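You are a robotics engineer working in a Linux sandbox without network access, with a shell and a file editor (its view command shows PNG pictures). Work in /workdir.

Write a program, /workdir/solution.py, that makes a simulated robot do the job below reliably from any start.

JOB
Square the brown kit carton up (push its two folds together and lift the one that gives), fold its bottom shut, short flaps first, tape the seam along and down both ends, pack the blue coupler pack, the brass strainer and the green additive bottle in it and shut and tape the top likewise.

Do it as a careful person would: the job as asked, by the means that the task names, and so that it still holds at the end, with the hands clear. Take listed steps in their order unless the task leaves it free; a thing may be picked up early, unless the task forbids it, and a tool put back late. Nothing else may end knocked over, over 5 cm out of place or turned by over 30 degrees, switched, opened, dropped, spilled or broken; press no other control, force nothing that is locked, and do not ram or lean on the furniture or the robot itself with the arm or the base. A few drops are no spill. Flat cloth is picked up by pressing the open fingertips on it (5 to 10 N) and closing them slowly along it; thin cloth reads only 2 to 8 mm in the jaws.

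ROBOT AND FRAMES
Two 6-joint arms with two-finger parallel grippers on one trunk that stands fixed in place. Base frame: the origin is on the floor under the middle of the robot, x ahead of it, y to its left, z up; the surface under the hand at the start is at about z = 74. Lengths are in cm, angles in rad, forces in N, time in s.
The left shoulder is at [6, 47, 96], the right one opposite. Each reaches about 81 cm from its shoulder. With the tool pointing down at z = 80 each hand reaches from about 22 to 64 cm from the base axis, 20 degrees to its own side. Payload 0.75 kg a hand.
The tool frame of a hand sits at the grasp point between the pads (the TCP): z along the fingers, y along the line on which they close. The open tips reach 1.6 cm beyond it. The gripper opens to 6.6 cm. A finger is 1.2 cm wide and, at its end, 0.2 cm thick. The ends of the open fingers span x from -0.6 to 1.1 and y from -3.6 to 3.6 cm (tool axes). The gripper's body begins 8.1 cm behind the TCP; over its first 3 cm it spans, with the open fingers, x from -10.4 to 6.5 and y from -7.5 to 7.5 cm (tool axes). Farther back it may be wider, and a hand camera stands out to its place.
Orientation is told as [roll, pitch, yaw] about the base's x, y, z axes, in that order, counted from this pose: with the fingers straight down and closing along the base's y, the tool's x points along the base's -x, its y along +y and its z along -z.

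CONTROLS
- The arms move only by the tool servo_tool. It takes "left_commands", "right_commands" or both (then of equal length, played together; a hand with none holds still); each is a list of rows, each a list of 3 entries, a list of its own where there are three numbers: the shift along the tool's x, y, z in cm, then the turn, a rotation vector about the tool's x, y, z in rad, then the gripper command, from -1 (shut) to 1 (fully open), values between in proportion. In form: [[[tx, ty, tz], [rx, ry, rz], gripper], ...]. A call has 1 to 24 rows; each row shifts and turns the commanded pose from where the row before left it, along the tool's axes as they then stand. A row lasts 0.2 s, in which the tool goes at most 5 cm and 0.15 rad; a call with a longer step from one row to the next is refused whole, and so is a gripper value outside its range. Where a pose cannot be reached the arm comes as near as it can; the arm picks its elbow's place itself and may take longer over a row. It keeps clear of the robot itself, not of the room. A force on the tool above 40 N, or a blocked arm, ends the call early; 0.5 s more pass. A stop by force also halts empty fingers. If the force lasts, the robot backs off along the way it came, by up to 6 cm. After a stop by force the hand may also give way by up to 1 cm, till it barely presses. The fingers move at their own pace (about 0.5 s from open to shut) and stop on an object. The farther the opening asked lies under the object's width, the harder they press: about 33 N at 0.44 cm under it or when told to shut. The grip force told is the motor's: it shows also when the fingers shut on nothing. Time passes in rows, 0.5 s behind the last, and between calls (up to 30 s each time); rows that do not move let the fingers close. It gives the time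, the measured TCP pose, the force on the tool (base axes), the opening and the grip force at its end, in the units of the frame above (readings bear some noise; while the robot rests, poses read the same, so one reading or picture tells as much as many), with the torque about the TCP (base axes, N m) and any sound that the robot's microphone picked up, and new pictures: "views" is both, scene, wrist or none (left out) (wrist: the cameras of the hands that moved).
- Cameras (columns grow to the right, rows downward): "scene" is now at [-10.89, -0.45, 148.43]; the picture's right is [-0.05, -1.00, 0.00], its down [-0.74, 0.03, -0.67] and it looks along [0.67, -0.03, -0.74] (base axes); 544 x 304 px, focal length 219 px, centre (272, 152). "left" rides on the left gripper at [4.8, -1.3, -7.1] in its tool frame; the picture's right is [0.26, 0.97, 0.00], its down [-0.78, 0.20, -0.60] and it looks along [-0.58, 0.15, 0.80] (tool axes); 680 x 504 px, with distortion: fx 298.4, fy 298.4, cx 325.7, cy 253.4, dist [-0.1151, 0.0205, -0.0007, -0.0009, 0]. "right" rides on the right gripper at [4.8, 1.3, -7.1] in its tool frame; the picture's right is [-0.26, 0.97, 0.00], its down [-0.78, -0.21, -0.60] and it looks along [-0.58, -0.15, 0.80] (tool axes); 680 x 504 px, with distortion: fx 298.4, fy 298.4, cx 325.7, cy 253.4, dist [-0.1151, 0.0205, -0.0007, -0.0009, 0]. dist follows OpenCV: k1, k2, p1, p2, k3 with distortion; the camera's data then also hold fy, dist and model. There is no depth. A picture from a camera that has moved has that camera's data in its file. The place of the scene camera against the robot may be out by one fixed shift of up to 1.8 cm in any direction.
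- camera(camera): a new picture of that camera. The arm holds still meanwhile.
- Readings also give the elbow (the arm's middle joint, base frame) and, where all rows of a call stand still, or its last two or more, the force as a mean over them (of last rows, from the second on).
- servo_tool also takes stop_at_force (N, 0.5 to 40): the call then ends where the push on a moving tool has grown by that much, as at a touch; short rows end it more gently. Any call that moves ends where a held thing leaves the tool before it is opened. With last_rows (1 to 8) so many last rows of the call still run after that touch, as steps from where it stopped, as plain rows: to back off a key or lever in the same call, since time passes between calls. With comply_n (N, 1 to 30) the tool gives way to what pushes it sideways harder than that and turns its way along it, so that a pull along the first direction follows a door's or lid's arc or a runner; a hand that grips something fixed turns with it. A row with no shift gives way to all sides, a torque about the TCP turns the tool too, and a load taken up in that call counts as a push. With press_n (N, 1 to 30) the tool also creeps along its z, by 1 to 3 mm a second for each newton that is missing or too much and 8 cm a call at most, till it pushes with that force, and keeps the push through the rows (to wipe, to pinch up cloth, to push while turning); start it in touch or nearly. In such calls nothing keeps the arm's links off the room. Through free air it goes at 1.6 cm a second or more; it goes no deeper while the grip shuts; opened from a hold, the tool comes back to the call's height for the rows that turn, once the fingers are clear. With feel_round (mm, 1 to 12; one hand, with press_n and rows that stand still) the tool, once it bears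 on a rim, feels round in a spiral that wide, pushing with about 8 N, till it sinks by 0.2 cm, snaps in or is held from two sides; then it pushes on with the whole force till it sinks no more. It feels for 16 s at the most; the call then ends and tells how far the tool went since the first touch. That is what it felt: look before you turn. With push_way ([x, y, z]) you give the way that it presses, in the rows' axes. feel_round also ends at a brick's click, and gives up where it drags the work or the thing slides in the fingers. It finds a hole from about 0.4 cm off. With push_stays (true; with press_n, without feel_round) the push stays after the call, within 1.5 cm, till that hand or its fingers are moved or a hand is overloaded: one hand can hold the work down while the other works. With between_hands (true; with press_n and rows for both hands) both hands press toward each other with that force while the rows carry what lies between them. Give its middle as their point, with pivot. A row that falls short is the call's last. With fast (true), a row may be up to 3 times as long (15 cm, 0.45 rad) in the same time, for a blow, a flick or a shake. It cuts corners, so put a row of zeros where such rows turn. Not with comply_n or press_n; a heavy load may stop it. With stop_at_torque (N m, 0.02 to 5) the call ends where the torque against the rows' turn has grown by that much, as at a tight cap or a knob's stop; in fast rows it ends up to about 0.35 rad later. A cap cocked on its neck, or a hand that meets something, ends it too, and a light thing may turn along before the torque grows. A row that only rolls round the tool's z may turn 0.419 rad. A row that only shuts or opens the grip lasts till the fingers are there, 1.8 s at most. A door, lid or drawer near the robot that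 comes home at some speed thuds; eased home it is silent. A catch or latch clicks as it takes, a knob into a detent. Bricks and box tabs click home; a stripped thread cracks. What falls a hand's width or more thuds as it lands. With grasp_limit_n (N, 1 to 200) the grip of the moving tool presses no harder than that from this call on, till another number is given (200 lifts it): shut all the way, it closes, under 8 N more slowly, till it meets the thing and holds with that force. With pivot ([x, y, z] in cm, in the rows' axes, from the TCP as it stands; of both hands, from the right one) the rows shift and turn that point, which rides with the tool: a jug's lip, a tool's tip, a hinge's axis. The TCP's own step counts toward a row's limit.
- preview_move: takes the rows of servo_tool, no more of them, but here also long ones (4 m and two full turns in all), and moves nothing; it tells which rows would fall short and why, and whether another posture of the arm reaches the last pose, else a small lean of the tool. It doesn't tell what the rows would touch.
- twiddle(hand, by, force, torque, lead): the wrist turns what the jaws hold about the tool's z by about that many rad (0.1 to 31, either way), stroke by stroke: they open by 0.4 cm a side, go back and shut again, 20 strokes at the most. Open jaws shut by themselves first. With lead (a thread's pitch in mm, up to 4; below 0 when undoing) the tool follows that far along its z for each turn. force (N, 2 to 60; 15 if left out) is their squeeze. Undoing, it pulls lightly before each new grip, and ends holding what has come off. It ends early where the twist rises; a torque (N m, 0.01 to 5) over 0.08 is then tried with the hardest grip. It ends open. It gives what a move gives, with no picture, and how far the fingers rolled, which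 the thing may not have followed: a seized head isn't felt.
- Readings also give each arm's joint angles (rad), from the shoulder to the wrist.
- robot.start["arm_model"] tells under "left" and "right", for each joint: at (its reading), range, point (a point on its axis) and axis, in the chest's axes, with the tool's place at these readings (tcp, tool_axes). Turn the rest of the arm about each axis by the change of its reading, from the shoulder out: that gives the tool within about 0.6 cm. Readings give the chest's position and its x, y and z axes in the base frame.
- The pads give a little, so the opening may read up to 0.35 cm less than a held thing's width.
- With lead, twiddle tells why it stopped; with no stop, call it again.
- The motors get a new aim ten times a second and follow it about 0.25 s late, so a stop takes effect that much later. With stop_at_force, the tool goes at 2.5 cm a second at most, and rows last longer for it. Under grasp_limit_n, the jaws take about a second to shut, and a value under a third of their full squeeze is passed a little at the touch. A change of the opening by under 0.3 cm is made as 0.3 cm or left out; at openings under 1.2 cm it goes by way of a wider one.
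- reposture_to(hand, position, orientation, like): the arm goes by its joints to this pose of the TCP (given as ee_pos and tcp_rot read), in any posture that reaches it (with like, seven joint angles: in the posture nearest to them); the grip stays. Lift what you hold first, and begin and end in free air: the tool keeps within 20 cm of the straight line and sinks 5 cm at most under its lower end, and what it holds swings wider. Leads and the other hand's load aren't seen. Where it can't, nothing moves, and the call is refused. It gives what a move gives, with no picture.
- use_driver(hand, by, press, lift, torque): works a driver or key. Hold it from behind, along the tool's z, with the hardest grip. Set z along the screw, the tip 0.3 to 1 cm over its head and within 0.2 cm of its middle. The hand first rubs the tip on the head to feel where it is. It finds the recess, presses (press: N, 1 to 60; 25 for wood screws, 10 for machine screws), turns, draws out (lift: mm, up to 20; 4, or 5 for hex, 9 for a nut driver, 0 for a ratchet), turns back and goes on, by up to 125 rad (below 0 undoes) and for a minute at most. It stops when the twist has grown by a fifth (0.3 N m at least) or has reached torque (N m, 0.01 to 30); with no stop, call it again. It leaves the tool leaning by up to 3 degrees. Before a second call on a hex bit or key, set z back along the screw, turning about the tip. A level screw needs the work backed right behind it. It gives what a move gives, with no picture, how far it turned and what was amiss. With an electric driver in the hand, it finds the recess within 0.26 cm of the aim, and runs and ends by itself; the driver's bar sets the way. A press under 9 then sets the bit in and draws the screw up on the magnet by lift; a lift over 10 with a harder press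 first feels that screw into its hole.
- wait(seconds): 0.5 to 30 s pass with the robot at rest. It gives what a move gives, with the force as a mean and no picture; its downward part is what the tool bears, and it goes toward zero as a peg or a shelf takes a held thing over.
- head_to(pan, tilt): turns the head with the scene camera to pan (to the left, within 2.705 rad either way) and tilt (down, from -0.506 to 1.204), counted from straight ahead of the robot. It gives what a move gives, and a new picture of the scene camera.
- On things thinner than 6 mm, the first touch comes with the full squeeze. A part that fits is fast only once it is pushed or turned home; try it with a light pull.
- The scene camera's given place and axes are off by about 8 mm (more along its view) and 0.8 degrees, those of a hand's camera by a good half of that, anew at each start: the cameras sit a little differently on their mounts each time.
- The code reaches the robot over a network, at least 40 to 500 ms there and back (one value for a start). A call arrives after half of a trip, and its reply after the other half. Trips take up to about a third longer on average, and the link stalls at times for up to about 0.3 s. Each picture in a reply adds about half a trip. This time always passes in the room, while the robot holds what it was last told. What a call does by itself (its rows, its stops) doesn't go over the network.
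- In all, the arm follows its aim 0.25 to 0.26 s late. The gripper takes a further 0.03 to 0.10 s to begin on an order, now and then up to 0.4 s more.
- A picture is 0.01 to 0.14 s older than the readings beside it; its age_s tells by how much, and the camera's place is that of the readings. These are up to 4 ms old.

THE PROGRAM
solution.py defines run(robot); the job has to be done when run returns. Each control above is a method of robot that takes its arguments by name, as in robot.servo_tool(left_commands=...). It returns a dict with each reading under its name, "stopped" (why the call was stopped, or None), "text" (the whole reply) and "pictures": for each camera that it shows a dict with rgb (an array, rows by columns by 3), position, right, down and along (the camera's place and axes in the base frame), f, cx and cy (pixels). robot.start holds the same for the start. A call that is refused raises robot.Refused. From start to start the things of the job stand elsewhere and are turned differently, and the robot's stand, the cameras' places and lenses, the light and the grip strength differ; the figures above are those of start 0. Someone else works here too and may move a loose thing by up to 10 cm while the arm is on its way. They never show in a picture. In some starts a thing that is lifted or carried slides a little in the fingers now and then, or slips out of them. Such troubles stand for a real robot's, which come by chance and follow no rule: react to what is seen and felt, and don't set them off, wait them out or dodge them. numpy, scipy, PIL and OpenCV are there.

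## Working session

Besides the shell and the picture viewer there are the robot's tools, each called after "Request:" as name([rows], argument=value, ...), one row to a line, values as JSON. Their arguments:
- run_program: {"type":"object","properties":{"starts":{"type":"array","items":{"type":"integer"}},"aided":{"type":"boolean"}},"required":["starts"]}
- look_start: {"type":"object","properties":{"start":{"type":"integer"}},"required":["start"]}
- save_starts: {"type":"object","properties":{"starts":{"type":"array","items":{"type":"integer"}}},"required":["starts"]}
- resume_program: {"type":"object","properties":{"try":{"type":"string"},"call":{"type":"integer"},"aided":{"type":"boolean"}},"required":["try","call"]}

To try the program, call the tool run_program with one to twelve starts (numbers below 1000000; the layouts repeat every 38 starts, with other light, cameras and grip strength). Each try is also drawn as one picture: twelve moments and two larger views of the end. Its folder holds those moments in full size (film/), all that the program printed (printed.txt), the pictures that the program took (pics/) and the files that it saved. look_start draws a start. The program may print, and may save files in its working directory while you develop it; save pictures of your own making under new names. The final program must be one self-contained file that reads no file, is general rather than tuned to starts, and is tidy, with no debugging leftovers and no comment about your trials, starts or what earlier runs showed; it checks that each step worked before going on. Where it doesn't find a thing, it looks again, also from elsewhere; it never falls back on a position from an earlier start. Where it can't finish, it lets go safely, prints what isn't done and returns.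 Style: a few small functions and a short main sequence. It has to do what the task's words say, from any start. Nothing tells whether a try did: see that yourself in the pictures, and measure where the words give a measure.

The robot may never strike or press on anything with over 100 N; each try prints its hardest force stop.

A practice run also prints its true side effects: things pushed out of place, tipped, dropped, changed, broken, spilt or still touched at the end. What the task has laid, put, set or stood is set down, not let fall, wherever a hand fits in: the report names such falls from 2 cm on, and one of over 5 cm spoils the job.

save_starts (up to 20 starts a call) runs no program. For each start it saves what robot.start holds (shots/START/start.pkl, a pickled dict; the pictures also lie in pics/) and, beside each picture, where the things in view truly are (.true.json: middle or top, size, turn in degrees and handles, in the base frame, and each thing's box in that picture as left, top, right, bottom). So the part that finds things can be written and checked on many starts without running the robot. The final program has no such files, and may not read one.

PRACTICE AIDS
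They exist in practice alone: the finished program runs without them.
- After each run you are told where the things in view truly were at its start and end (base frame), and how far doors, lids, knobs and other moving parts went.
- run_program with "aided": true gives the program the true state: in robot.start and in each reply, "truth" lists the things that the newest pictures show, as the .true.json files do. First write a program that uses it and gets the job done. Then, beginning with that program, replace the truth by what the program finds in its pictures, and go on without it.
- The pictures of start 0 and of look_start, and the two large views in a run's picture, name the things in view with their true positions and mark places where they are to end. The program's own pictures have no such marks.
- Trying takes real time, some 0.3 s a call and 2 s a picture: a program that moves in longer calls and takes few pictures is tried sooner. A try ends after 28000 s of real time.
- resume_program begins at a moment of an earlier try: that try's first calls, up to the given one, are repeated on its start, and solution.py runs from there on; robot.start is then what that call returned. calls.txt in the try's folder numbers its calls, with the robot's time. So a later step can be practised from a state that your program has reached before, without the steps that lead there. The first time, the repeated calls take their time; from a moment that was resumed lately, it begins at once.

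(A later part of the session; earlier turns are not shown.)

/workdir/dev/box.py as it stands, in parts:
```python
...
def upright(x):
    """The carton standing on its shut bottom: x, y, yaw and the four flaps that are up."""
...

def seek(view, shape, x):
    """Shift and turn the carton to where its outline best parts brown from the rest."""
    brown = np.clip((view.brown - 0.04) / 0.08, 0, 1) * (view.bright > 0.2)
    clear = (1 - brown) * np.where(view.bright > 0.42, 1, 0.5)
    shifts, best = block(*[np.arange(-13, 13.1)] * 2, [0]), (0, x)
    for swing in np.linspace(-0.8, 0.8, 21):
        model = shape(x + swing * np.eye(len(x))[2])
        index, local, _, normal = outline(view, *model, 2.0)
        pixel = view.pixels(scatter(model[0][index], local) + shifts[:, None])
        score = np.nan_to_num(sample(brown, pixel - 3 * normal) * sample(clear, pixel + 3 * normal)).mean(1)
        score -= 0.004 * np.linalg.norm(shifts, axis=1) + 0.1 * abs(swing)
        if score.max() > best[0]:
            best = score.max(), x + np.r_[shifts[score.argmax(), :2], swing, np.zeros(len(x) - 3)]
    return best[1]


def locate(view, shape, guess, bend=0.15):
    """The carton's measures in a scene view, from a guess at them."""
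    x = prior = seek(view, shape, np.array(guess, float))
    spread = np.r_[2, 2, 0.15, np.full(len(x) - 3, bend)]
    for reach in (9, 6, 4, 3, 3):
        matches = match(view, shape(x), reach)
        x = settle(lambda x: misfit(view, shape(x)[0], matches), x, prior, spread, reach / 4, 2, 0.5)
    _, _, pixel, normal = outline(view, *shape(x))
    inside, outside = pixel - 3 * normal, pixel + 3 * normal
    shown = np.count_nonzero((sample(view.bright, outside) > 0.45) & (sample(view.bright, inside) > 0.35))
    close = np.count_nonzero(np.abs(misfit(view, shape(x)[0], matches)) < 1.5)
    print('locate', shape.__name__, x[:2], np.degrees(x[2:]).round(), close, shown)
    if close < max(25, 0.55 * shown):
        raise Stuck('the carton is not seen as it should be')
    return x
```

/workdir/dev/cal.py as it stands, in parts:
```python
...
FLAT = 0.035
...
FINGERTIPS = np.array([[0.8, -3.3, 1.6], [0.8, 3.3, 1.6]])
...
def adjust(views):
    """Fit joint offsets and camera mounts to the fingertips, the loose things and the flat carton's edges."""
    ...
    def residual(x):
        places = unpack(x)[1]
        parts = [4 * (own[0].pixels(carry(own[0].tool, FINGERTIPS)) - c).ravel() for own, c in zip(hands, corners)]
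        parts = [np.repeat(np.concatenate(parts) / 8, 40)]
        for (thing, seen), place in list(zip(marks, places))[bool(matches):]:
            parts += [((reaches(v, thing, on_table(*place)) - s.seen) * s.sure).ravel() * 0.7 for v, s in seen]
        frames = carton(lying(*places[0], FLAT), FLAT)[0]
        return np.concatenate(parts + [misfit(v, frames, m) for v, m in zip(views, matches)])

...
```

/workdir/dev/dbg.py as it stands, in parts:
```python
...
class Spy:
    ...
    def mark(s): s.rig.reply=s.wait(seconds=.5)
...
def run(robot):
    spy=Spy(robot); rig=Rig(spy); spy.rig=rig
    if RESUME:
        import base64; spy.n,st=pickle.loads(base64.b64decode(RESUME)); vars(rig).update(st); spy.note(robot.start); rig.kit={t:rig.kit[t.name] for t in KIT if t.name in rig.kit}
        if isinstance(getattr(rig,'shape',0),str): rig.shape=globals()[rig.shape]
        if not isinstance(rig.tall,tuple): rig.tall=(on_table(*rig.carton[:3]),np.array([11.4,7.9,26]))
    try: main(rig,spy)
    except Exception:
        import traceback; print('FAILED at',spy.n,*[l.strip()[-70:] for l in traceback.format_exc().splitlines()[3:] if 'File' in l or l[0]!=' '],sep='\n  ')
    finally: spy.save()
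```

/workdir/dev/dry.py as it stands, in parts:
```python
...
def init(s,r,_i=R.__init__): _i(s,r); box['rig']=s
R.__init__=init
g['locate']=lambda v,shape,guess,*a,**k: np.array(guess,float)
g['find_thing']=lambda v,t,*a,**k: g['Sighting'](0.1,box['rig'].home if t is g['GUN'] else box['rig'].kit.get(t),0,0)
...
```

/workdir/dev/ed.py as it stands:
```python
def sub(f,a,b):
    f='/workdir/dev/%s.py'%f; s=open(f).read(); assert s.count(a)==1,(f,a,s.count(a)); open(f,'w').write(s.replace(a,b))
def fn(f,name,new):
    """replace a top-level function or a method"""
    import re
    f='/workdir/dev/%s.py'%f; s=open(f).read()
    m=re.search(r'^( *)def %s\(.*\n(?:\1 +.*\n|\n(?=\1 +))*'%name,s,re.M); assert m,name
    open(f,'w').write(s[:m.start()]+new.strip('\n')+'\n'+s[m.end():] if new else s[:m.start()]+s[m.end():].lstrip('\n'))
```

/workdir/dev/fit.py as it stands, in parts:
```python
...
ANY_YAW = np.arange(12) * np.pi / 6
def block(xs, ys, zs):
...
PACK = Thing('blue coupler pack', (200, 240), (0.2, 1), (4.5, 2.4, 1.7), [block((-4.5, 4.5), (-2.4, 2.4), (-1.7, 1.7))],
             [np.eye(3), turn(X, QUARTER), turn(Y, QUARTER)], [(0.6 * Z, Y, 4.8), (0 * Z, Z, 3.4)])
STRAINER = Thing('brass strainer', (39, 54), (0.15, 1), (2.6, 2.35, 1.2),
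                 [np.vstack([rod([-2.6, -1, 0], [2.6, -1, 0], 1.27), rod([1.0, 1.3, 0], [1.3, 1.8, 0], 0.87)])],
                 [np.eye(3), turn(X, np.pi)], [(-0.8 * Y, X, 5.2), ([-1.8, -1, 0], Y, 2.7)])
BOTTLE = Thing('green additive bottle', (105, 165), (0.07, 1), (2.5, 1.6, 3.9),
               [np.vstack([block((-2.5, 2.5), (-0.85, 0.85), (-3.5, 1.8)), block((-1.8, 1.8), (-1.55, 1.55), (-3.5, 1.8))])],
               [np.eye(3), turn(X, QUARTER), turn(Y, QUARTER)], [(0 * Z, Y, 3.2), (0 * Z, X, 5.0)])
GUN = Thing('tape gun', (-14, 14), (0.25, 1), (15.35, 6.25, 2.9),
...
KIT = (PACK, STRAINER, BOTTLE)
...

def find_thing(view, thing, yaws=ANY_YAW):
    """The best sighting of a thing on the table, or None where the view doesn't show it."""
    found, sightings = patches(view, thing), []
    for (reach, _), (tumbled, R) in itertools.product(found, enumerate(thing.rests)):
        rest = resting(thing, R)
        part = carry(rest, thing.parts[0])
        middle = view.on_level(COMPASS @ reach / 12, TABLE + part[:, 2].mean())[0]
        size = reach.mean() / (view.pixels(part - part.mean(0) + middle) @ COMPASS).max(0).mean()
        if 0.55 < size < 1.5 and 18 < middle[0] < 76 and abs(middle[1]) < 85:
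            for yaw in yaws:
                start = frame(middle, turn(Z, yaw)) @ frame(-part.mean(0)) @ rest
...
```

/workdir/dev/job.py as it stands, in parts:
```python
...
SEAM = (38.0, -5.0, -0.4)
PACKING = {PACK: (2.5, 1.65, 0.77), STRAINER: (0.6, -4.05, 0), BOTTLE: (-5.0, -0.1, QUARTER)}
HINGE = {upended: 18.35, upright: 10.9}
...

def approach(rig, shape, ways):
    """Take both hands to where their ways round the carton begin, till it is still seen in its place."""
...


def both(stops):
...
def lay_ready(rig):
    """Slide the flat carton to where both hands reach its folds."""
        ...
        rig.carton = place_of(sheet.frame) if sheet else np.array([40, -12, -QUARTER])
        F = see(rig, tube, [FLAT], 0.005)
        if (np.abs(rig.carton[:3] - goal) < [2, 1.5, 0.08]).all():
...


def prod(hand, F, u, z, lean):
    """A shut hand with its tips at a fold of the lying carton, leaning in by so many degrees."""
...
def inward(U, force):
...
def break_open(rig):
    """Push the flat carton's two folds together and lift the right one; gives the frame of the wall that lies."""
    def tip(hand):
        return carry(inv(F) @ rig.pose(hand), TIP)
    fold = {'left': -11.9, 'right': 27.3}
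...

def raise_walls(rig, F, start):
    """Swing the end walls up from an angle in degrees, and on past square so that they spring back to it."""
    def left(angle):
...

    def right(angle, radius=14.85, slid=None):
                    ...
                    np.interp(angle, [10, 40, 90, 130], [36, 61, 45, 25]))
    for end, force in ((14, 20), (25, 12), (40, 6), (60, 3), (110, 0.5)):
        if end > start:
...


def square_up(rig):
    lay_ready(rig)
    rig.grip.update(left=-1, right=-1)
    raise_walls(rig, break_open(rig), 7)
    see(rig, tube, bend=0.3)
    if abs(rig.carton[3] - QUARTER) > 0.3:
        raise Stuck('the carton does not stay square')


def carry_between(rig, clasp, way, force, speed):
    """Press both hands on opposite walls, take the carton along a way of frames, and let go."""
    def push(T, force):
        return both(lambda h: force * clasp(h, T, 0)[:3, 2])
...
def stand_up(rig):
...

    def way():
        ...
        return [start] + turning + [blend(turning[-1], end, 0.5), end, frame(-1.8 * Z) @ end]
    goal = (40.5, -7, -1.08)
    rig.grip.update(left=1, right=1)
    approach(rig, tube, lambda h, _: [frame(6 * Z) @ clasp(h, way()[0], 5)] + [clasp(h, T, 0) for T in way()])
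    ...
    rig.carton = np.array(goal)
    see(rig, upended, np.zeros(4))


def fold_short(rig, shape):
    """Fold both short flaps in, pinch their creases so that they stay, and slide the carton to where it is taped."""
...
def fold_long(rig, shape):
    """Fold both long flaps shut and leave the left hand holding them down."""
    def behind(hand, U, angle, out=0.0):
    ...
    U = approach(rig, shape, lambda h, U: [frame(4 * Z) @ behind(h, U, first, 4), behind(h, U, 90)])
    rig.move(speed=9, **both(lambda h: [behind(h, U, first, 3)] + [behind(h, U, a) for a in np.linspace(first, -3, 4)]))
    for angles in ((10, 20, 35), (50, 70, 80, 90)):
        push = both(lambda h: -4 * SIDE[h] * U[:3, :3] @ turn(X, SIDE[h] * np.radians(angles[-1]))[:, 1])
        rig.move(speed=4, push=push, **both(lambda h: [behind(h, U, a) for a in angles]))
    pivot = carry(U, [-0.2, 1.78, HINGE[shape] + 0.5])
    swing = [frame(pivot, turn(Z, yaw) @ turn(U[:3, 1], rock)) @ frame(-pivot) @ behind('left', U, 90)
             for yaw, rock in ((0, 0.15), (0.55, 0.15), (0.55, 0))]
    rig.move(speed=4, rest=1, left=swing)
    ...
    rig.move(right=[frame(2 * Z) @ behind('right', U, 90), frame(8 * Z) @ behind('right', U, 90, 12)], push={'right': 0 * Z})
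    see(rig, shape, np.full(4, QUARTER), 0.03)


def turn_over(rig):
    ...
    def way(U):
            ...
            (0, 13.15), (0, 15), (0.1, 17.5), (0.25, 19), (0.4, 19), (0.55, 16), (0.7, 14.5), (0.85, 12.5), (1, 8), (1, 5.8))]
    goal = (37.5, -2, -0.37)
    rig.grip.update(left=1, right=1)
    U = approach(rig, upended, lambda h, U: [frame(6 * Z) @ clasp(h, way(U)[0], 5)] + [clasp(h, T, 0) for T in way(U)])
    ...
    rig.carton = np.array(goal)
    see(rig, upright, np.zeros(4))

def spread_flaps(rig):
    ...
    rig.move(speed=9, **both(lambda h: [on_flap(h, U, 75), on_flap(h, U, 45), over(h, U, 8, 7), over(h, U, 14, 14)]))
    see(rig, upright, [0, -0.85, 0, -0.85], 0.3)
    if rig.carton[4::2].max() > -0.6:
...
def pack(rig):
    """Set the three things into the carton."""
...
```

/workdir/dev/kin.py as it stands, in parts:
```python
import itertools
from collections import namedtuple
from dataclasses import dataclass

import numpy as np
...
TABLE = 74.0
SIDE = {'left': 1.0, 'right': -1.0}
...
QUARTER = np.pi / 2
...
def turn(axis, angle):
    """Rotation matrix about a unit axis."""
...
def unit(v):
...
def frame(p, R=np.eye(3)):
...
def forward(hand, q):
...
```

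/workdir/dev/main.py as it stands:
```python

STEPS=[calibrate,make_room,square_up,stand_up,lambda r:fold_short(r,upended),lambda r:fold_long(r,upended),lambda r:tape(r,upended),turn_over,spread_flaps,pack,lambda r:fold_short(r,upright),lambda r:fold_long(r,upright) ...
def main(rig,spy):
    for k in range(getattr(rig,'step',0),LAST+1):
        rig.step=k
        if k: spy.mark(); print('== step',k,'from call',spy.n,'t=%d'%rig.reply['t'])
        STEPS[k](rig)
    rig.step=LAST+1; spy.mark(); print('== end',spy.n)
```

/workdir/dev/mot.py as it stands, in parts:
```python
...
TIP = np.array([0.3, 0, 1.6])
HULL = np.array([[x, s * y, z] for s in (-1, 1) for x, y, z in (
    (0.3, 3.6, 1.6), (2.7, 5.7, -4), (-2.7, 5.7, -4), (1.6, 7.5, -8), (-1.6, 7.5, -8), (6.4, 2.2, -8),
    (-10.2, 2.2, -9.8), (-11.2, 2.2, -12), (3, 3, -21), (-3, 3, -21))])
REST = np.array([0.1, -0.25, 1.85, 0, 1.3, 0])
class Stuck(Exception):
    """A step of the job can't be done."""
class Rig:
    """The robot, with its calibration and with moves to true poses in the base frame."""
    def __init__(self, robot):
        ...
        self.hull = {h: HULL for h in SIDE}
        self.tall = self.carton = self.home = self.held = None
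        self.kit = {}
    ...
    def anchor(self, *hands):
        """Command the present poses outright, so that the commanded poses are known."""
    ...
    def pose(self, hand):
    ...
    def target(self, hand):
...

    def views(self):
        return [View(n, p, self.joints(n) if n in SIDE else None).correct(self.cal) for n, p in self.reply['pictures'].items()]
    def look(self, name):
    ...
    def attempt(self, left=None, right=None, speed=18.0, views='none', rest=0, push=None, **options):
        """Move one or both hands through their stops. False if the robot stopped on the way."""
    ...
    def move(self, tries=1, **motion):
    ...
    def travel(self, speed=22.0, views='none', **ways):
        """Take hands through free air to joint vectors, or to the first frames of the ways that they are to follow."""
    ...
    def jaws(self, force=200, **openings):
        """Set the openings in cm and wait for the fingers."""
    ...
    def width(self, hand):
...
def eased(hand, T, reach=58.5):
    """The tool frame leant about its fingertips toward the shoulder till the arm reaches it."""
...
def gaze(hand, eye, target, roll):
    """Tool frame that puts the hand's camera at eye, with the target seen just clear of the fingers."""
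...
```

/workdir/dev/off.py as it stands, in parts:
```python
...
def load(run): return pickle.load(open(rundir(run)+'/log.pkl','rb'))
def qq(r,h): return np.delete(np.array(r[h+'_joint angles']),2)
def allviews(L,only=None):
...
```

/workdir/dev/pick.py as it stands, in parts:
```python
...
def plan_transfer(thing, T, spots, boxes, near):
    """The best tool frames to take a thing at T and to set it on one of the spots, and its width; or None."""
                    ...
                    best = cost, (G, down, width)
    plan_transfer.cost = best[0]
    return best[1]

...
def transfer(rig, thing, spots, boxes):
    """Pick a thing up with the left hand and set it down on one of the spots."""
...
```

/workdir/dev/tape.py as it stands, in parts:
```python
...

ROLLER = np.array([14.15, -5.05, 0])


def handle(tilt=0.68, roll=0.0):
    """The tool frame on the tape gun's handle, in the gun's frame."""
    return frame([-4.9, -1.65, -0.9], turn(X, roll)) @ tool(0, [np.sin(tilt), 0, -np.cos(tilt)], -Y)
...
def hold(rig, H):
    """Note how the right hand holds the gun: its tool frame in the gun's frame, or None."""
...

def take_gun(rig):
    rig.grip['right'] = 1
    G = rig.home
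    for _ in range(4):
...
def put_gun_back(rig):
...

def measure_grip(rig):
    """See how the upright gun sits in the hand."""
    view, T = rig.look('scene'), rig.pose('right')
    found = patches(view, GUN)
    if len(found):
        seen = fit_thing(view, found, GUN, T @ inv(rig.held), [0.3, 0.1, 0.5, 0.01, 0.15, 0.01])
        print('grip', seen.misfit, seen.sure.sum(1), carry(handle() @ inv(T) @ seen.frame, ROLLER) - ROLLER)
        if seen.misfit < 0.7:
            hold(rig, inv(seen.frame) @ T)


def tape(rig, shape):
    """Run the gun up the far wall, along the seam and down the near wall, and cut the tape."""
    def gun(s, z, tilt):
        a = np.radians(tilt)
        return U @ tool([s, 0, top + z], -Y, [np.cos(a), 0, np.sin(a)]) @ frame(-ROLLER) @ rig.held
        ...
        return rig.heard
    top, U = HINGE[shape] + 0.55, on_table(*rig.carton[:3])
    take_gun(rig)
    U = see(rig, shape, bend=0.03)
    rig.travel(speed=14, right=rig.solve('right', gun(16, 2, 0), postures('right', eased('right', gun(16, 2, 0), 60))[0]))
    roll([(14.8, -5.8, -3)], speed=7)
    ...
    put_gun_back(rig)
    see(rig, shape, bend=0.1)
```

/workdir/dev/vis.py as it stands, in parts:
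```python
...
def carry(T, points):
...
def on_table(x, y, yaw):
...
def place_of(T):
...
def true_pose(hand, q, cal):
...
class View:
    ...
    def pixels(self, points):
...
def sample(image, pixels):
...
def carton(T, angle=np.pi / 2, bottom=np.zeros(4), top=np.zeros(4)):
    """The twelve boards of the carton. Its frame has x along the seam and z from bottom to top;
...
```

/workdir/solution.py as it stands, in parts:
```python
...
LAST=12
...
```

View /workdir/tmp/a.png

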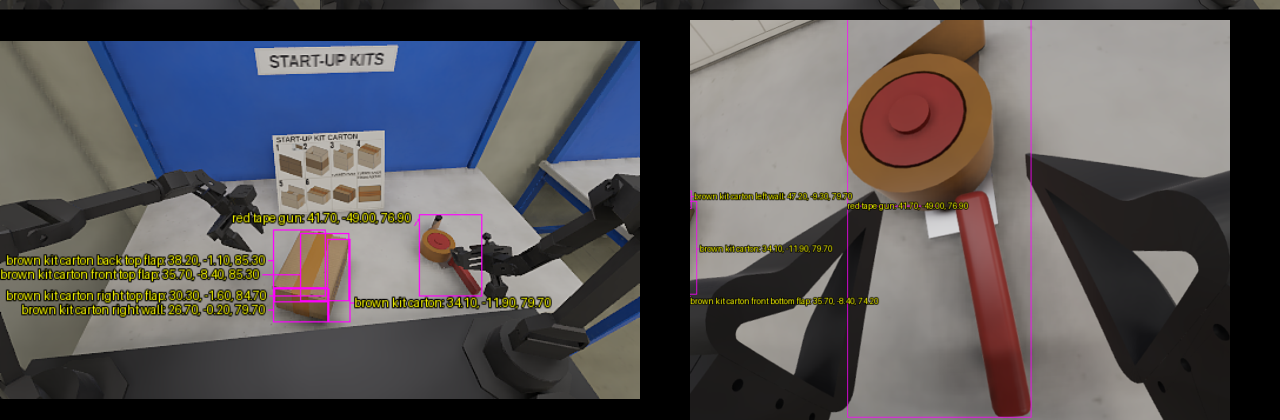

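```bash
cd /workdir
ls runs/057_start19/film; python3 - <<'E'
import cv2
im=cv2.imread('runs/057_start19/film.png'); print(im.shape); h=im.shape[0]
cv2.imwrite('tmp/a.png',im[int(h*.58):])
exec(open('/workdir/dev/off.py').read())
for run in ('53.19','53.30'):
  L=load(run)
  for e in L[1:]:
    r=e['r']
    if e['rig'].get('step')==2 and 'left_joint angles' in r and e['rig']['grip']['left']<0 and abs(e['rig']['push']['left']).max()>.1:
        c=e['rig']['cal']; t={h:carry(true_pose(h,qq(r,h),c[h]),TIP) for h in SIDE}; g={h:carry(true_pose(h,e['rig']['goal'][h],c[h]),TIP) for h in SIDE}
        print(e['n'],np.linalg.norm(t['left']-t['right']).round(2),np.linalg.norm(g['left']-g['right']).round(2),t['left']-g['left'],t['right']-g['right'],r['left_wrist_force'],r['right_wrist_force'])
for run in ('56','57'):
  for e in load(run)[1:]:
    r=e['r']
    if e['rig'].get('step') in(5,11) and 'left_joint angles' in r and abs(e['rig']['push']['left']).max()>.1:
        c=e['rig']['cal']; print(e['n'],*[carry(true_pose(h,qq(r,h),c[h]),TIP)-carry(true_pose(h,e['rig']['goal'][h],c[h]),TIP) for h in SIDE])
E
```

```text
00_190s.png
01_227s.png
02_255s.png
03_301s.png
04_334s.png
05_374s.png
06_396s.png
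07_450s.png
08_481s.png
09_527s.png
10_555s.png
11_614s.png
(1000, 1280, 3)
77 36.69 36.8 [ 0.19  0.06 -0.17] [0.24 0.18 0.14] [2.2, 26.3, -1.3] [-4.9, -26.4, 2.3]
78 36.69 36.83 [ 0.19  0.06 -0.17] [-0.05  0.22  0.3 ] [1.8, 25.6, -2.2] [3.8, -25.1, -1.5]
79 36.33 36.43 [0.26 0.07 0.16] [0.08 0.22 0.56] [1.8, 20.7, -1.9] [2.4, -21.6, 2.1]
80 35.6 36.01 [-0.04 -0.14  0.13] [-0.09  0.37  0.63] [2.1, 7.9, -2.3] [2.9, -9.0, -0.2]
81 34.57 34.91 [-0.11 -0.16  0.05] [-0.33  0.23  0.18] [2.6, 1.8, -4.0] [-2.6, -3.8, 2.1]
82 32.03 31.86 [0.12 0.1  0.03] [0.13 0.04 0.36] [-3.2, 5.6, -0.1] [-0.3, -3.7, -1.3]
83 21.91 21.31 [ 0.17  0.3  -0.02] [0.35 0.11 0.87] [-2.7, 4.9, 1.6] [-2.7, -2.6, 5.8]
81 37.29 36.81 [ 0.31  0.36 -0.21] [ 0.21 -0.11 -0.05] [2.2, 28.0, -1.3] [-4.9, -30.7, 1.7]
82 37.24 36.84 [ 0.32  0.38 -0.18] [-0.08  0.01 -0.17] [2.5, 28.2, -1.8] [3.4, -25.7, -3.0]
83 37.29 36.43 [ 0.07  0.61 -0.63] [ 0.05 -0.19  0.03] [5.9, 24.3, -6.4] [1.5, -23.6, -0.4]
84 36.37 36.01 [-0.33  0.26 -0.63] [0.05 0.08 0.47] [6.4, 13.1, -3.9] [2.8, -12.2, 1.7]
85 35.17 34.91 [-0.52  0.13 -0.53] [0.04 0.01 0.11] [4.6, 4.7, -3.2] [-0.2, -5.0, 1.8]
86 32.29 31.86 [-0.42  0.18 -0.69] [0.09 0.13 0.37] [0.2, 4.1, -3.7] [-0.1, -3.6, 0.2]
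87 21.73 21.31 [-0.12  0.28 -0.14] [0.11 0.24 0.68] [-3.5, 3.0, 1.0] [-2.8, -3.1, 4.0]
129 [0.34 0.27 0.12] [-0.04 -0.05 -0.1 ]
130 [0.29 0.07 0.38] [0.14 0.04 0.33]
131 [0.31 0.15 0.16] [0.05 0.09 0.13]
132 [0.3  0.28 0.1 ] [0.05 0.09 0.13]
133 [0.27 0.32 0.13] [-0.    0.12  0.08]
265 [-0.14 -0.14  0.18] [ 0.02  0.03 -0.12]
266 [0.06 0.11 0.31] [0.01 0.06 0.17]
267 [0.11 0.06 0.14] [0.08 0.17 0.18]
268 [0.18 0.09 0.19] [-0.    0.22  0.18]
269 [0.04 0.09 0.11] [0.03 0.07 0.03]
```

View /workdir/tmp/a.png

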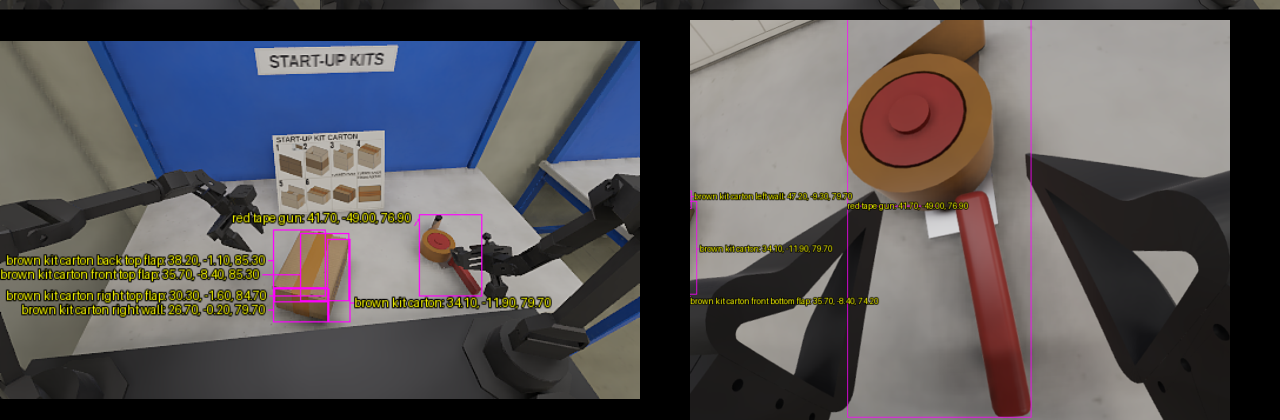

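```bash
cd /workdir; cp -r dev tmp/dev057; python3 - <<'E'
exec(open('/workdir/dev/ed.py').read())
sub('kin',"from collections import namedtuple\n","from collections import namedtuple\nfrom contextlib import suppress\n")
sub('mot',"self.tall = self.carton =","self.tall = self.shape = self.carton =")
sub('mot',"    def views(self):",'''    def tip(self, hand):
        return carry(self.pose(hand), TIP)

    def lag(self, hand):
        """How far the fingertips are from where they were sent."""
        return self.tip(hand) - carry(self.target(hand), TIP)

    def views(self):''')
sub('fit',"def find_thing(view, thing, yaws=ANY_YAW):","def find_thing(view, thing, yaws=ANY_YAW, level=TABLE):")
sub('fit',"TABLE + part[:, 2].mean()","level + part[:, 2].mean()")
sub('fit',"[(0 * Z, Y, 3.2), (0 * Z, X, 5.0)]","[(0.4 * Z, Y, 3.2), (0.4 * Z, X, 5.0)]")
sub('box','''"""The carton's measures in a scene view, from a guess at them."""''','''"""The share of the carton's outline that a scene view bears out, and its measures, from a guess at them."""''')
sub('box','''    print('locate', shape.__name__, x[:2], np.degrees(x[2:]).round(), close, shown)
    if close < max(25, 0.55 * shown):
        raise Stuck('the carton is not seen as it should be')
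    return x''','''    return close / max(45, shown), x''')
sub('box','''def seek(view''','''OPEN, SHUT, SPREAD = np.zeros(4), np.full(4, QUARTER), np.array([0, -0.85, 0, -0.85])
FOLDS = [OPEN, SHUT * [1, 0, 1, 0], SHUT * [1, 0.5, 1, 0.5], SHUT]
FORMS = {tube: [[FLAT], [0.4], [0.9], [1.4]], upended: FOLDS, upright: FOLDS + [SPREAD, SPREAD + FOLDS[1]]}


def seek(view''')
fn('job','see','''
def see(rig, *forms, bend=0.03):
    """Measure the carton anew, in its last form or the likeliest of those given; gives its frame on the table."""
    view = rig.look('scene')
    share, measures, shape = max(((*locate(view, shape, np.r_[rig.carton[:3], angles], bend), shape)
                                  for shape, angles in forms or [(rig.shape, rig.carton[3:])]), key=lambda fit: fit[0])
    if share < 0.55:
        raise Stuck('the carton is not seen as it should be')
    U = on_table(*measures[:3])
    corners = np.vstack([carry(inv(U) @ T, block(*zip(-half, half))) for T, half in zip(*shape(measures))])
    rig.shape, rig.carton, rig.tall = shape, measures, (U, np.abs(corners).max(0))
    return U
''')
s=open('dev/job.py').read()
s=s.replace("def approach(rig, shape, ways)","def approach(rig, ways)").replace("U = see(rig, shape, bend=0.03)","U = see(rig)")
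for k in('tube','shape','upended','upright'): s=s.replace("approach(rig, %s, "%k,"approach(rig, ")
s=s.replace("see(rig, tube, [FLAT], 0.005)","see(rig, (tube, [FLAT]), bend=0.01)").replace("see(rig, upended, np.zeros(4))","see(rig, (upended, OPEN))").replace("see(rig, upright, np.zeros(4))","see(rig, (upright, OPEN))")
s=s.replace("see(rig, shape, np.full(4, QUARTER), 0.03)","see(rig, (rig.shape, SHUT))").replace("see(rig, upright, [0, -0.85, 0, -0.85], 0.3)","see(rig, (upright, SPREAD), bend=0.3)")
s=s.replace("(rig, shape):","(rig):").replace("HINGE[shape]","HINGE[rig.shape]")
s=s.replace("PACKING = {PACK: (2.5, 1.65, 0.77), STRAINER: (0.6, -4.05, 0), BOTTLE: (-5.0, -0.1, QUARTER)}","PACKING = {PACK: ((4.9, -1.5, 1.5), QUARTER, -0.28), STRAINER: ((-4.7, -3.6, 1.4), 0, 0.22), BOTTLE: ((-1.0, 2.8, 0.6), QUARTER, 0)}")
open('dev/job.py','w').write(s)
sub('job',"        return carry(inv(F) @ rig.pose(hand), TIP)","        return carry(inv(F), rig.tip(hand))")
sub('job','''    for end, force in ((14, 20),''','''    if start > 10:
        F = approach(rig, lambda h, _: [frame([0, 4 * SIDE[h], 7]) @ T for T in [(left if h == 'left' else right)(start)]])
        rig.move(speed=7, left=frame(1.5 * Y) @ left(start), right=frame(-1.5 * Y) @ right(start))
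    for end, force in ((14, 20),''') if 0 else None
fn('job','raise_walls','''
def at_fold(hand, F, angle, radius=14.85):
    """A hand at its fold while the end walls stand at an angle in degrees; from 50 on the carton slides to the right."""
    a, slid = np.radians(angle), np.interp(angle, [50, 110], [0, 8])
    if hand == 'right':
        return prod(hand, F, 11 + slid + radius * np.cos(a), 0.3 + radius * np.sin(a), np.interp(angle, [10, 40, 90, 130], [36, 61, 45, 25]))
    z = np.interp(angle, [45, 70, 105], [0, 1.05, 3.75])
    u = np.interp(angle, [10, 50], [-10.8, -11.4]) + slid + z / np.tan(a)
    return prod(hand, F, u, 0.45 + z, np.interp(angle, [10, 60, 105], [36, 38, 63]))


def catch_folds(rig, angle):
    """Set the hands to the folds of a carton that stands partly open; gives the frame that it has slid from."""
    back = frame(-np.interp(angle, [50, 110], [0, 8]) * X)
    F = approach(rig, lambda h, F: [frame([0, 4 * SIDE[h], 7]) @ at_fold(h, F @ back, angle)]) @ back
    rig.move(speed=6, **both(lambda h: [frame(gap * SIDE[h] * Y) @ at_fold(h, F, angle) for gap in (2, 0)]))
    return F


def raise_walls(rig, F, start):
    """Swing the end walls up from an angle in degrees, and on past square so that they spring back to it."""
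    for end, force in ((14, 20), (25, 12), (40, 6), (60, 3), (110, 0.5)):
        if end > start:
            angles, start = np.linspace(start, end, 6)[1:], end
            rig.move(speed=5, push=inward(F, force), **both(lambda h: [at_fold(h, F, a) for a in angles]))
            if end < 100 and (rig.lag('right') - rig.lag('left')) @ F[:3, 0] > 1.5:
                raise Stuck('the fold does not give')
    rig.move(left=[prod('left', F, -16, 8, 63), prod('left', F, -22, 16, 45)], push=inward(F, 0))
    rig.move(speed=5, rest=3, push=inward(F, 0), right=[at_fold('right', F, a) for a in (120, 130, 140, 149)])
    rig.move(speed=7, right=[at_fold('right', F @ frame(np.interp(a, [50, 110], [8, 0]) * X), a, 15.4 if a > 60 else 20)
                             for a in range(140, 59, -10)])
    rig.move(right=prod('right', F, 31, 18, 45))
    rig.carton = place_of(F @ frame(8 * X))
''')
fn('job','square_up','''
def square_up(rig):
    angle = np.degrees(rig.carton[3]) if rig.shape else 0
    if angle < 12:
        lay_ready(rig)
    rig.grip.update(left=-1, right=-1)
    if angle < 73:
        raise_walls(rig, break_open(rig) if angle < 12 else catch_folds(rig, angle), max(angle, 7))
    see(rig, (tube, [1.45]), bend=0.3)
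    if abs(rig.carton[3] - QUARTER) > 0.3:
        raise Stuck('the carton does not stay square')
''')
sub('job','''    goal = (40.5, -7, -1.08)
''','''    if rig.shape is upended:
        return
    goal = (40.5, -7, -1.08)
''')
sub('job','''    goal = (37.5, -2, -0.37)
''','''    if rig.shape is upright:
        return
    goal = (37.5, -2, -0.37)
''')
sub('job','''    rig.move(speed=9, **both(lambda h: [behind(h, U, first, 3)]''','''    if rig.carton[4::2].max() < 0.35 and np.abs(U - on_table(*SEAM)).max() > 3:
        raise Stuck('the carton is not where it can be taped')
    rig.move(speed=9, **both(lambda h: [behind(h, U, first, 3)]''')
sub('job','''for a in angles]))
    pivot =''','''for a in angles]))
        if max(np.linalg.norm(rig.lag(h)) for h in SIDE) > 1.3:
            raise Stuck('the long flaps do not fold in')
    pivot =''')
fn('job','pack','''
def unpacked(rig):
    """Look into the carton; gives the things that are not in it."""
    def inside(T):
        return (np.abs(carry(inv(U), T[:3, 3])) < [11, 7.5, 10]).all()
    U = on_table(*rig.carton[:3])
    rig.grip['left'] = 1
    rig.travel(views='wrist', right=REST, left=[gaze('left', carry(U, [1, 0.5, 33]), carry(U, 4 * X), -2.75)])
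    for thing in KIT:
        seen = find_thing(rig.views()[0], thing, level=TABLE + 0.7)
        if seen and inside(seen.frame):
            rig.kit[thing] = seen.frame
    return [thing for thing in KIT if not inside(rig.kit[thing])]


def pack(rig):
    """Set the three things into the carton, the tall one in the middle where the short flaps pass it."""
    for _ in range(6):
        waiting = unpacked(rig)
        rig.travel(left=REST)
        U = see(rig, bend=0.1)
        if not waiting:
            return
        point, yaw, lean = PACKING[waiting[0]]
        walls = [(T @ frame(-2 * Y), half + [0.5, 2, 0]) for k, (T, half) in enumerate(zip(*upright(rig.carton))) if k % 3 != 1]
        spots = [(0.6 * abs(off) + 0.2 * np.linalg.norm(shift), U @ frame(point + shift, turn(Y, lean) @ turn(Z, yaw + half + off)))
                 for half in (0, np.pi) for off in (0, QUARTER) for shift in block((-0.6, 0, 0.6), (-0.7, 0, 0.7), [0])]
        transfer(rig, waiting[0], spots, walls)
    raise Stuck('the things do not stay in the carton')
''')
fn('tape','measure_grip','''
def measure_grip(rig):
    """See from the edges of its roll and handle how the upright gun sits in the hand."""
    def contrast(H):
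        inner, outer = (sample(warm, view.pixels(carry(T @ inv(H), GUN_EDGES[:, :3] + s * GUN_EDGES[:, 3:]))) for s in (-0.45, 0.45))
        return np.nan_to_num(inner - outer).mean()
    view, T = rig.look('scene'), rig.pose('right')
    warm = view.vivid * ((view.hue + 30) % 360 < 70)
    best, H = max(((contrast(H) - 0.03 * (abs(pitch) + 0.3 * abs(sunk) + 0.04 * abs(slid)), H)
                   for pitch, slid, sunk in block(np.linspace(-0.3, 0.3, 41), np.linspace(-3, 1.5, 19), np.linspace(-0.6, 0.6, 7))
                   for H in [frame([slid, 0, sunk]) @ handle(0.68 + pitch)]), key=lambda fit: fit[0])
    if best < 0.06:
        raise Stuck('the tape gun sits badly in the hand')
    hold(rig, H)
''')
sub('tape','''ROLLER = np.array([14.15, -5.05, 0])
''','''ROLLER = np.array([14.15, -5.05, 0])
GUN_EDGES = np.array([[3.9 + 5.25 * np.sin(a), 1 - 5.25 * np.cos(a), 2.4 * s, 0, 0, s] for a in np.linspace(-0.5, 0.7, 6) for s in (-1, 1)]
                     + [[x, -2.2, 1.4 * s, 0, 0, s] for x in np.linspace(-14.5, -11, 4) for s in (-1, 1)]
                     + [[-15.2, -0.8, z, -0.8, 0.6, 0] for z in (-0.6, 0, 0.6)])
''')
sub('tape',"def tape(rig, shape):","def tape(rig):")
sub('tape',"""    top, U = HINGE[shape] + 0.55, on_table(*rig.carton[:3])
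    take_gun(rig)
    U = see(rig, shape, bend=0.03)
""","""    take_gun(rig)
    top, U = HINGE[rig.shape] + 0.55, see(rig)
""")
sub('tape',"""    see(rig, shape, bend=0.1)
""",'''

def band(view, U, points):
    """How far off the seam the tape passes each of the points; not a number where none is seen."""
    across = np.arange(-6.5, 6.51, 0.25)
    vivid = sample(view.vivid, view.pixels(carry(U, points[:, None] + across[:, None] * Y)))
    middles = across[12:-12]
    windows = np.abs(across - middles[:, None]) < 2.4
    contrast = vivid @ (windows / windows.sum(1)[:, None] - ~windows / (~windows).sum(1)[:, None]).T
    return np.where(contrast.max(1) > 0.05, middles[contrast.argmax(1)], np.nan)


def check_tape(rig):
    """See that the tape covers the seam and runs down both end walls."""
    top = HINGE[rig.shape] + 0.55
    rig.travel(left=REST, right=REST)
    U = see(rig, bend=0.1)
    front = band(rig.look('scene'), U, np.vstack([block(np.linspace(-9, 9, 7), [0], [top]), [-11.4, 0, top - 2.5]]))
    rig.travel(views='wrist', right=[gaze('right', carry(U, [22, -12, top + 15]), carry(U, [11, 0, top - 3]), 2.0)])
    back = band(rig.views()[0], U, np.array([[11.4, 0, top - 2.5]]))
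    rig.travel(right=REST)
    if not (np.abs(np.r_[front, back]) < 1.9).all():
        raise Stuck('the tape does not cover the seam and both ends')


def shut(rig):
    """Fold the end of the carton that is up, short flaps first, and tape it."""
    if rig.carton[4::2].max() < 0.35:
        fold_short(rig)
    fold_long(rig)
    tape(rig)
    check_tape(rig)


# ---------------------------------------------------------------- the job

STEPS = (('finding the carton', calibrate, ()),
         ('making room for the carton', make_room, ()),
         ('squaring it up', square_up, (tube,)),
         ('standing it bottom up', stand_up, (tube, upended)),
         ('shutting and taping its bottom', shut, (upended,)),
         ('turning it over', turn_over, (upended, upright)),
         ('spreading its top flaps', spread_flaps, (upright,)),
         ('packing the three things', pack, (upright,)),
         ('shutting and taping its top', shut, (upright,)))


def let_go(rig):
    """Lay down what the hands hold, draw them back and take them out of the way."""
    rig.anchor(*SIDE)
    careful = suppress(Stuck, rig.robot.Refused)
    with careful:
        if rig.held is not None and rig.width('right') > 1.5:
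            put_gun_back(rig)
    hold(rig, None)
    for hand in SIDE:
        with careful:
            if rig.grip[hand] == -1 and rig.width(hand) > 1.5:
                low = frame((TABLE + 3 - rig.target(hand)[2, 3]) * Z) @ rig.target(hand)
                rig.attempt(speed=3, stop_at_force=15, **{hand: eased(hand, low)})
        with careful:
            rig.jaws(**{hand: 6.6})
            rig.move(speed=8, **{hand: eased(hand, rig.target(hand) @ frame(-7 * Z))})
    with careful:
        rig.travel(left=REST, right=REST)


def persist(rig, step, shapes):
    """Do a step; after a failure, look at the carton anew and try again."""
    for again in range(4):
        try:
            if again and rig.shape in shapes:
                see(rig, *[(shape, angles) for shape in shapes for angles in FORMS[shape]], bend=0.2)
            step(rig)
            return True
        except (Stuck, rig.robot.Refused) as trouble:
            print('Trouble: %s.' % trouble)
            let_go(rig)
    return False


def run(robot):
    rig = Rig(robot)
    for k, (_, step, shapes) in enumerate(STEPS):
        if not persist(rig, step, shapes):
            print('Not done: %s.' % ', '.join(name for name, _, _ in STEPS[k:]))
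            return
    print('The carton is packed and taped.')
''')
sub('pick',"    plan_transfer.cost = best[0]\n","")
s=open('dev/cal.py').read(); import re
s=re.sub(r"    adjust.info.*\n","",s)
s=s.replace("""        parts = [4 * (own[0].pixels(carry(own[0].tool, FINGERTIPS)) - c).ravel() for own, c in zip(hands, corners)]
        parts = [np.repeat(np.concatenate(parts) / 8, 40)]
""","""        parts = [np.repeat(own[0].pixels(carry(own[0].tool, FINGERTIPS)) - c, 40) / 2 for own, c in zip(hands, corners)]
""")
open('dev/cal.py','w').write(s)
open('dev/main.py','w').write('''
def main(rig,spy):
    G=globals()
    def tap(name,say):
        f=G[name]
        def g(*a,**k):
            r=f(*a,**k); spy.notes.append((spy.n,name,say(r,*a))); return r
        G[name]=g
    spy.notes=spy.log[0]['notes']=[]
    tap('locate',lambda r,v,shape,*a:'%s %.2f %s %s'%(shape.__name__,r[0],r[1][:2],np.degrees(r[1][2:]).round()))
    tap('measure_grip',lambda r,*a:str(carry(handle()@inv(rig.held),ROLLER)-ROLLER))
    tap('band',lambda r,*a:str(r))
    tap('unpacked',lambda r,*a:str([place_of(inv(on_table(*rig.carton[:3]))@T).round(1).tolist() for t,T in rig.kit.items() if t not in r]))
    lg=let_go
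    def let(rig):
        import traceback,sys; print('  at',spy.n,[f.name+':%d'%f.lineno for f in traceback.extract_tb(sys.exc_info()[2])][1:-1])
        if os.environ.get('DRYRUN') or HALT: raise SystemExit
        lg(rig)
    G['let_go']=let
    for k in range(getattr(rig,'step',0),min(LAST+1,len(STEPS))):
        rig.step=k
        if k: spy.mark(); print('[%d@%d]'%(k,spy.n),end=' ')
        if not persist(rig,*STEPS[k][1:]): print('GAVE UP'); break
    else: rig.step=LAST+1; spy.mark(); print('[end@%d]'%spy.n)
    print(*[n[2] for n in spy.notes if n[1] in('measure_grip','band')])
import os
''')
sub('dbg',"    except Exception:","    except SystemExit: pass\n    except Exception:")
sub('dbg',"        if isinstance(getattr(rig,'shape',0),str)","        exec(FIX)\n        if isinstance(getattr(rig,'shape',0),str)")
s=open('mk').read().replace("'LAST=%s\\n'%os.environ.get('LAST',12)","'LAST=%s\\nHALT=%s\\nFIX=%r\\n'%(os.environ.get('LAST',12),os.environ.get('HALT',0),os.environ.get('FIX',''))"); open('mk','w').write(s)
sub('dry',"g['locate']=lambda v,shape,guess,*a,**k: np.array(guess,float)","os.environ['DRYRUN']='1'; g['band']=lambda *a:np.zeros(1)\ng['locate']=lambda v,shape,guess,*a,**k: (1,np.array(guess,float))")
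E
FIX="rig.shape=upended" ./mk -r 53.19 106 main; python3 - <<'E'
exec(open('/workdir/dev/off.py').read())
L=pickle.load(open('tmp/log.pkl','rb'))
print(*[n for n in L[0]['notes'] if n[1]=='unpacked'],sep='\n')
for n,name,_ in L[0]['notes']:
    e=[e for e in L if e.get('n')==n][0]
    if name in('band','unpacked') and e['name']!='camera':
        h='right' if name=='band' else 'left'; q=qq(e['r'],h); H=carry(forward(h,q),HULL); print(n,name,q,H.min(0),H.max(0))
class R: pass
for run,n in (('56',146),('57',281)):
    v=allviews(load(run),[n])[0]; r=R(); r.look=lambda n:v; r.pose=lambda h:true_pose(h,qq(v.reply,h),v.rig['cal'][h]); r.load={};r.point={};r.hull={}
    t=time.time(); measure_grip(r); print(time.time()-t,r.held[:3,3],carry(handle()@inv(r.held),ROLLER)-ROLLER,(r.pose('right')@inv(r.held))[:3,3],v.truth['red tape gun']['centre'])
for run,n,top in (('56',172,18.9),('57',307,11.45)):
    L=load(run); v=allviews(L,[n])[0]; U=on_table(*[e for e in L if e.get('n')==n+1][0]['rig']['carton'][:3])
    P=np.vstack([block(np.linspace(-9, 9, 7), [0], [top]), [-11.4, 0, top - 2.5]]); print(band(v,U,P)); print(sample(v.vivid, v.pixels(carry(U, P[[3,7], None] + np.arange(-6,7)[:, None] * Y))))
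E
```

```text
resume runs/053_start19 106
[4@107] Trouble: the long flaps do not fold in.
  at 126 ['shut:1360']
dry done

0.6989493370056152 [-4.9  -1.65 -0.9 ] [ 0.01  0.   -0.29] [ 57.2  -12.06 100.53] [56.7, -12.2, 101.2]
0.6970691680908203 [-4.65 -1.65 -1.1 ] [-0.23  0.   -0.36] [ 56.41 -12.89  94.09] [55.9, -13.1, 94.4]
[ 0.    0.    0.    0.    0.   -0.25 -0.25  0.25]
[[0.27 0.27 0.27 0.29 0.5  0.54 0.54 0.56 0.5  0.3  0.28 0.28 0.29]
 [0.31 0.31 0.31 0.31 0.43 0.54 0.53 0.52 0.52 0.37 0.32 0.32 0.31]]
[ 0.    0.    0.    0.    0.    0.    0.   -0.25]
[[0.27 0.28 0.28 0.29 0.48 0.54 0.54 0.54 0.48 0.3  0.29 0.28 0.28]
 [0.31 0.32 0.31 0.34 0.48 0.49 0.47 0.48 0.45 0.32 0.31 0.32 0.31]]
```

```bash
cd /workdir; python3 - <<'E'
exec(open('/workdir/dev/ed.py').read())
sub('job',"if max(np.linalg.norm(rig.lag(h)) for h in SIDE) > 1.3:","if min(rig.lag(h) @ unit(push[h]) for h in SIDE) < -1.2:")
sub('dry',"R.__init__=init","R.__init__=init; R.lag=lambda s,h:np.zeros(3)")
E
FIX="rig.shape=upended" ./mk -r 53.19 106 main; python3 - <<'E'
exec(open('/workdir/dev/off.py').read())
L=pickle.load(open('tmp/log.pkl','rb'))
print(*[n for n in L[0]['notes'] if n[1]=='unpacked'],sep='\n')
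for n,name,_ in L[0]['notes']:
    e=[e for e in L if e.get('n')==n][0]
    if name in('band','unpacked') and e['name']!='camera':
        h='right' if name=='band' else 'left'; q=qq(e['r'],h); H=carry(forward(h,q),HULL); print(n,name,q,H.min(0),H.max(0))
print(L[-1]['rig']['home'][:3,3])
E
```

```text
resume runs/053_start19 106
[4@107] [5@174] [6@192] [7@201] [8@266] [end@332]
[ 0.  0. -0.] [0.] [0.] [ 0.  0. -0.] [0.] [0.]
dry done
(204, 'unpacked', '[]')
(223, 'unpacked', '[[4.4, -0.8, 1.6]]')
(242, 'unpacked', '[[4.4, -0.8, 1.6], [-4.4, -2.9, 0.0]]')
(262, 'unpacked', '[[4.4, -0.8, 1.6], [-4.4, -2.9, 0.0], [-1.6, 3.5, -1.6]]')
172 band [0.24 0.4  1.42 0.86 1.35 2.14] [ 41.91 -39.53  97.69] [ 56.54 -19.01 117.63]
204 unpacked [ 1.13  0.7   0.82  2.84 -1.44  0.74] [21.05 -9.7  96.31] [ 39.22   5.35 119.06]
223 unpacked [ 1.13  0.66  0.84 -0.31  1.46 -2.4 ] [20.78 -8.99 97.61] [ 38.96   6.08 120.38]
242 unpacked [ 1.13  0.66  0.84 -0.31  1.45 -2.4 ] [20.84 -9.1  97.68] [ 38.99   5.96 120.38]
262 unpacked [ 1.13  0.66  0.84 -0.31  1.45 -2.4 ] [20.84 -9.1  97.68] [ 38.99   5.96 120.38]
330 band [0.24 0.49 1.54 0.91 1.21 1.97] [ 41.91 -39.54  90.3 ] [ 56.59 -18.92 110.15]
[ 42.76 -48.51  76.9 ]
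```

```bash
cd /workdir; python3 - <<'E'
exec(open('/workdir/dev/ed.py').read())
sub('tape',"np.array([14.15, -5.05, 0])","np.array([13.75, -5.1, 0])")
sub('tape',"[[3.9 + 5.25 * np.sin(a), 1 - 5.25","[[3.4 + 5.25 * np.sin(a), 0.9 - 5.25")
sub('job',"""        waiting = unpacked(rig)
        rig.travel(left=REST)
        U = see(rig, bend=0.1)
""","""        rig.travel(left=REST, right=REST)
        U = see(rig, bend=0.1)
        waiting = unpacked(rig, U)
""")
sub('job',"def unpacked(rig):","def unpacked(rig, U):")
sub('job',"""    U = on_table(*rig.carton[:3])
    rig.grip['left'] = 1
    rig.travel(views='wrist', right=REST, left""","""    rig.grip['left'] = 1
    rig.travel(views='wrist', left""")
E
FIX="rig.shape=upended" ./mk -r 53.19 106 main; ./mk main
```

```text
resume runs/053_start19 106
[4@107] [5@174] [6@192] [7@201] [8@265] [end@331]
[ 0.  0. -0.] [0.] [0.] [ 0.  0. -0.] [0.] [0.]
dry done
```

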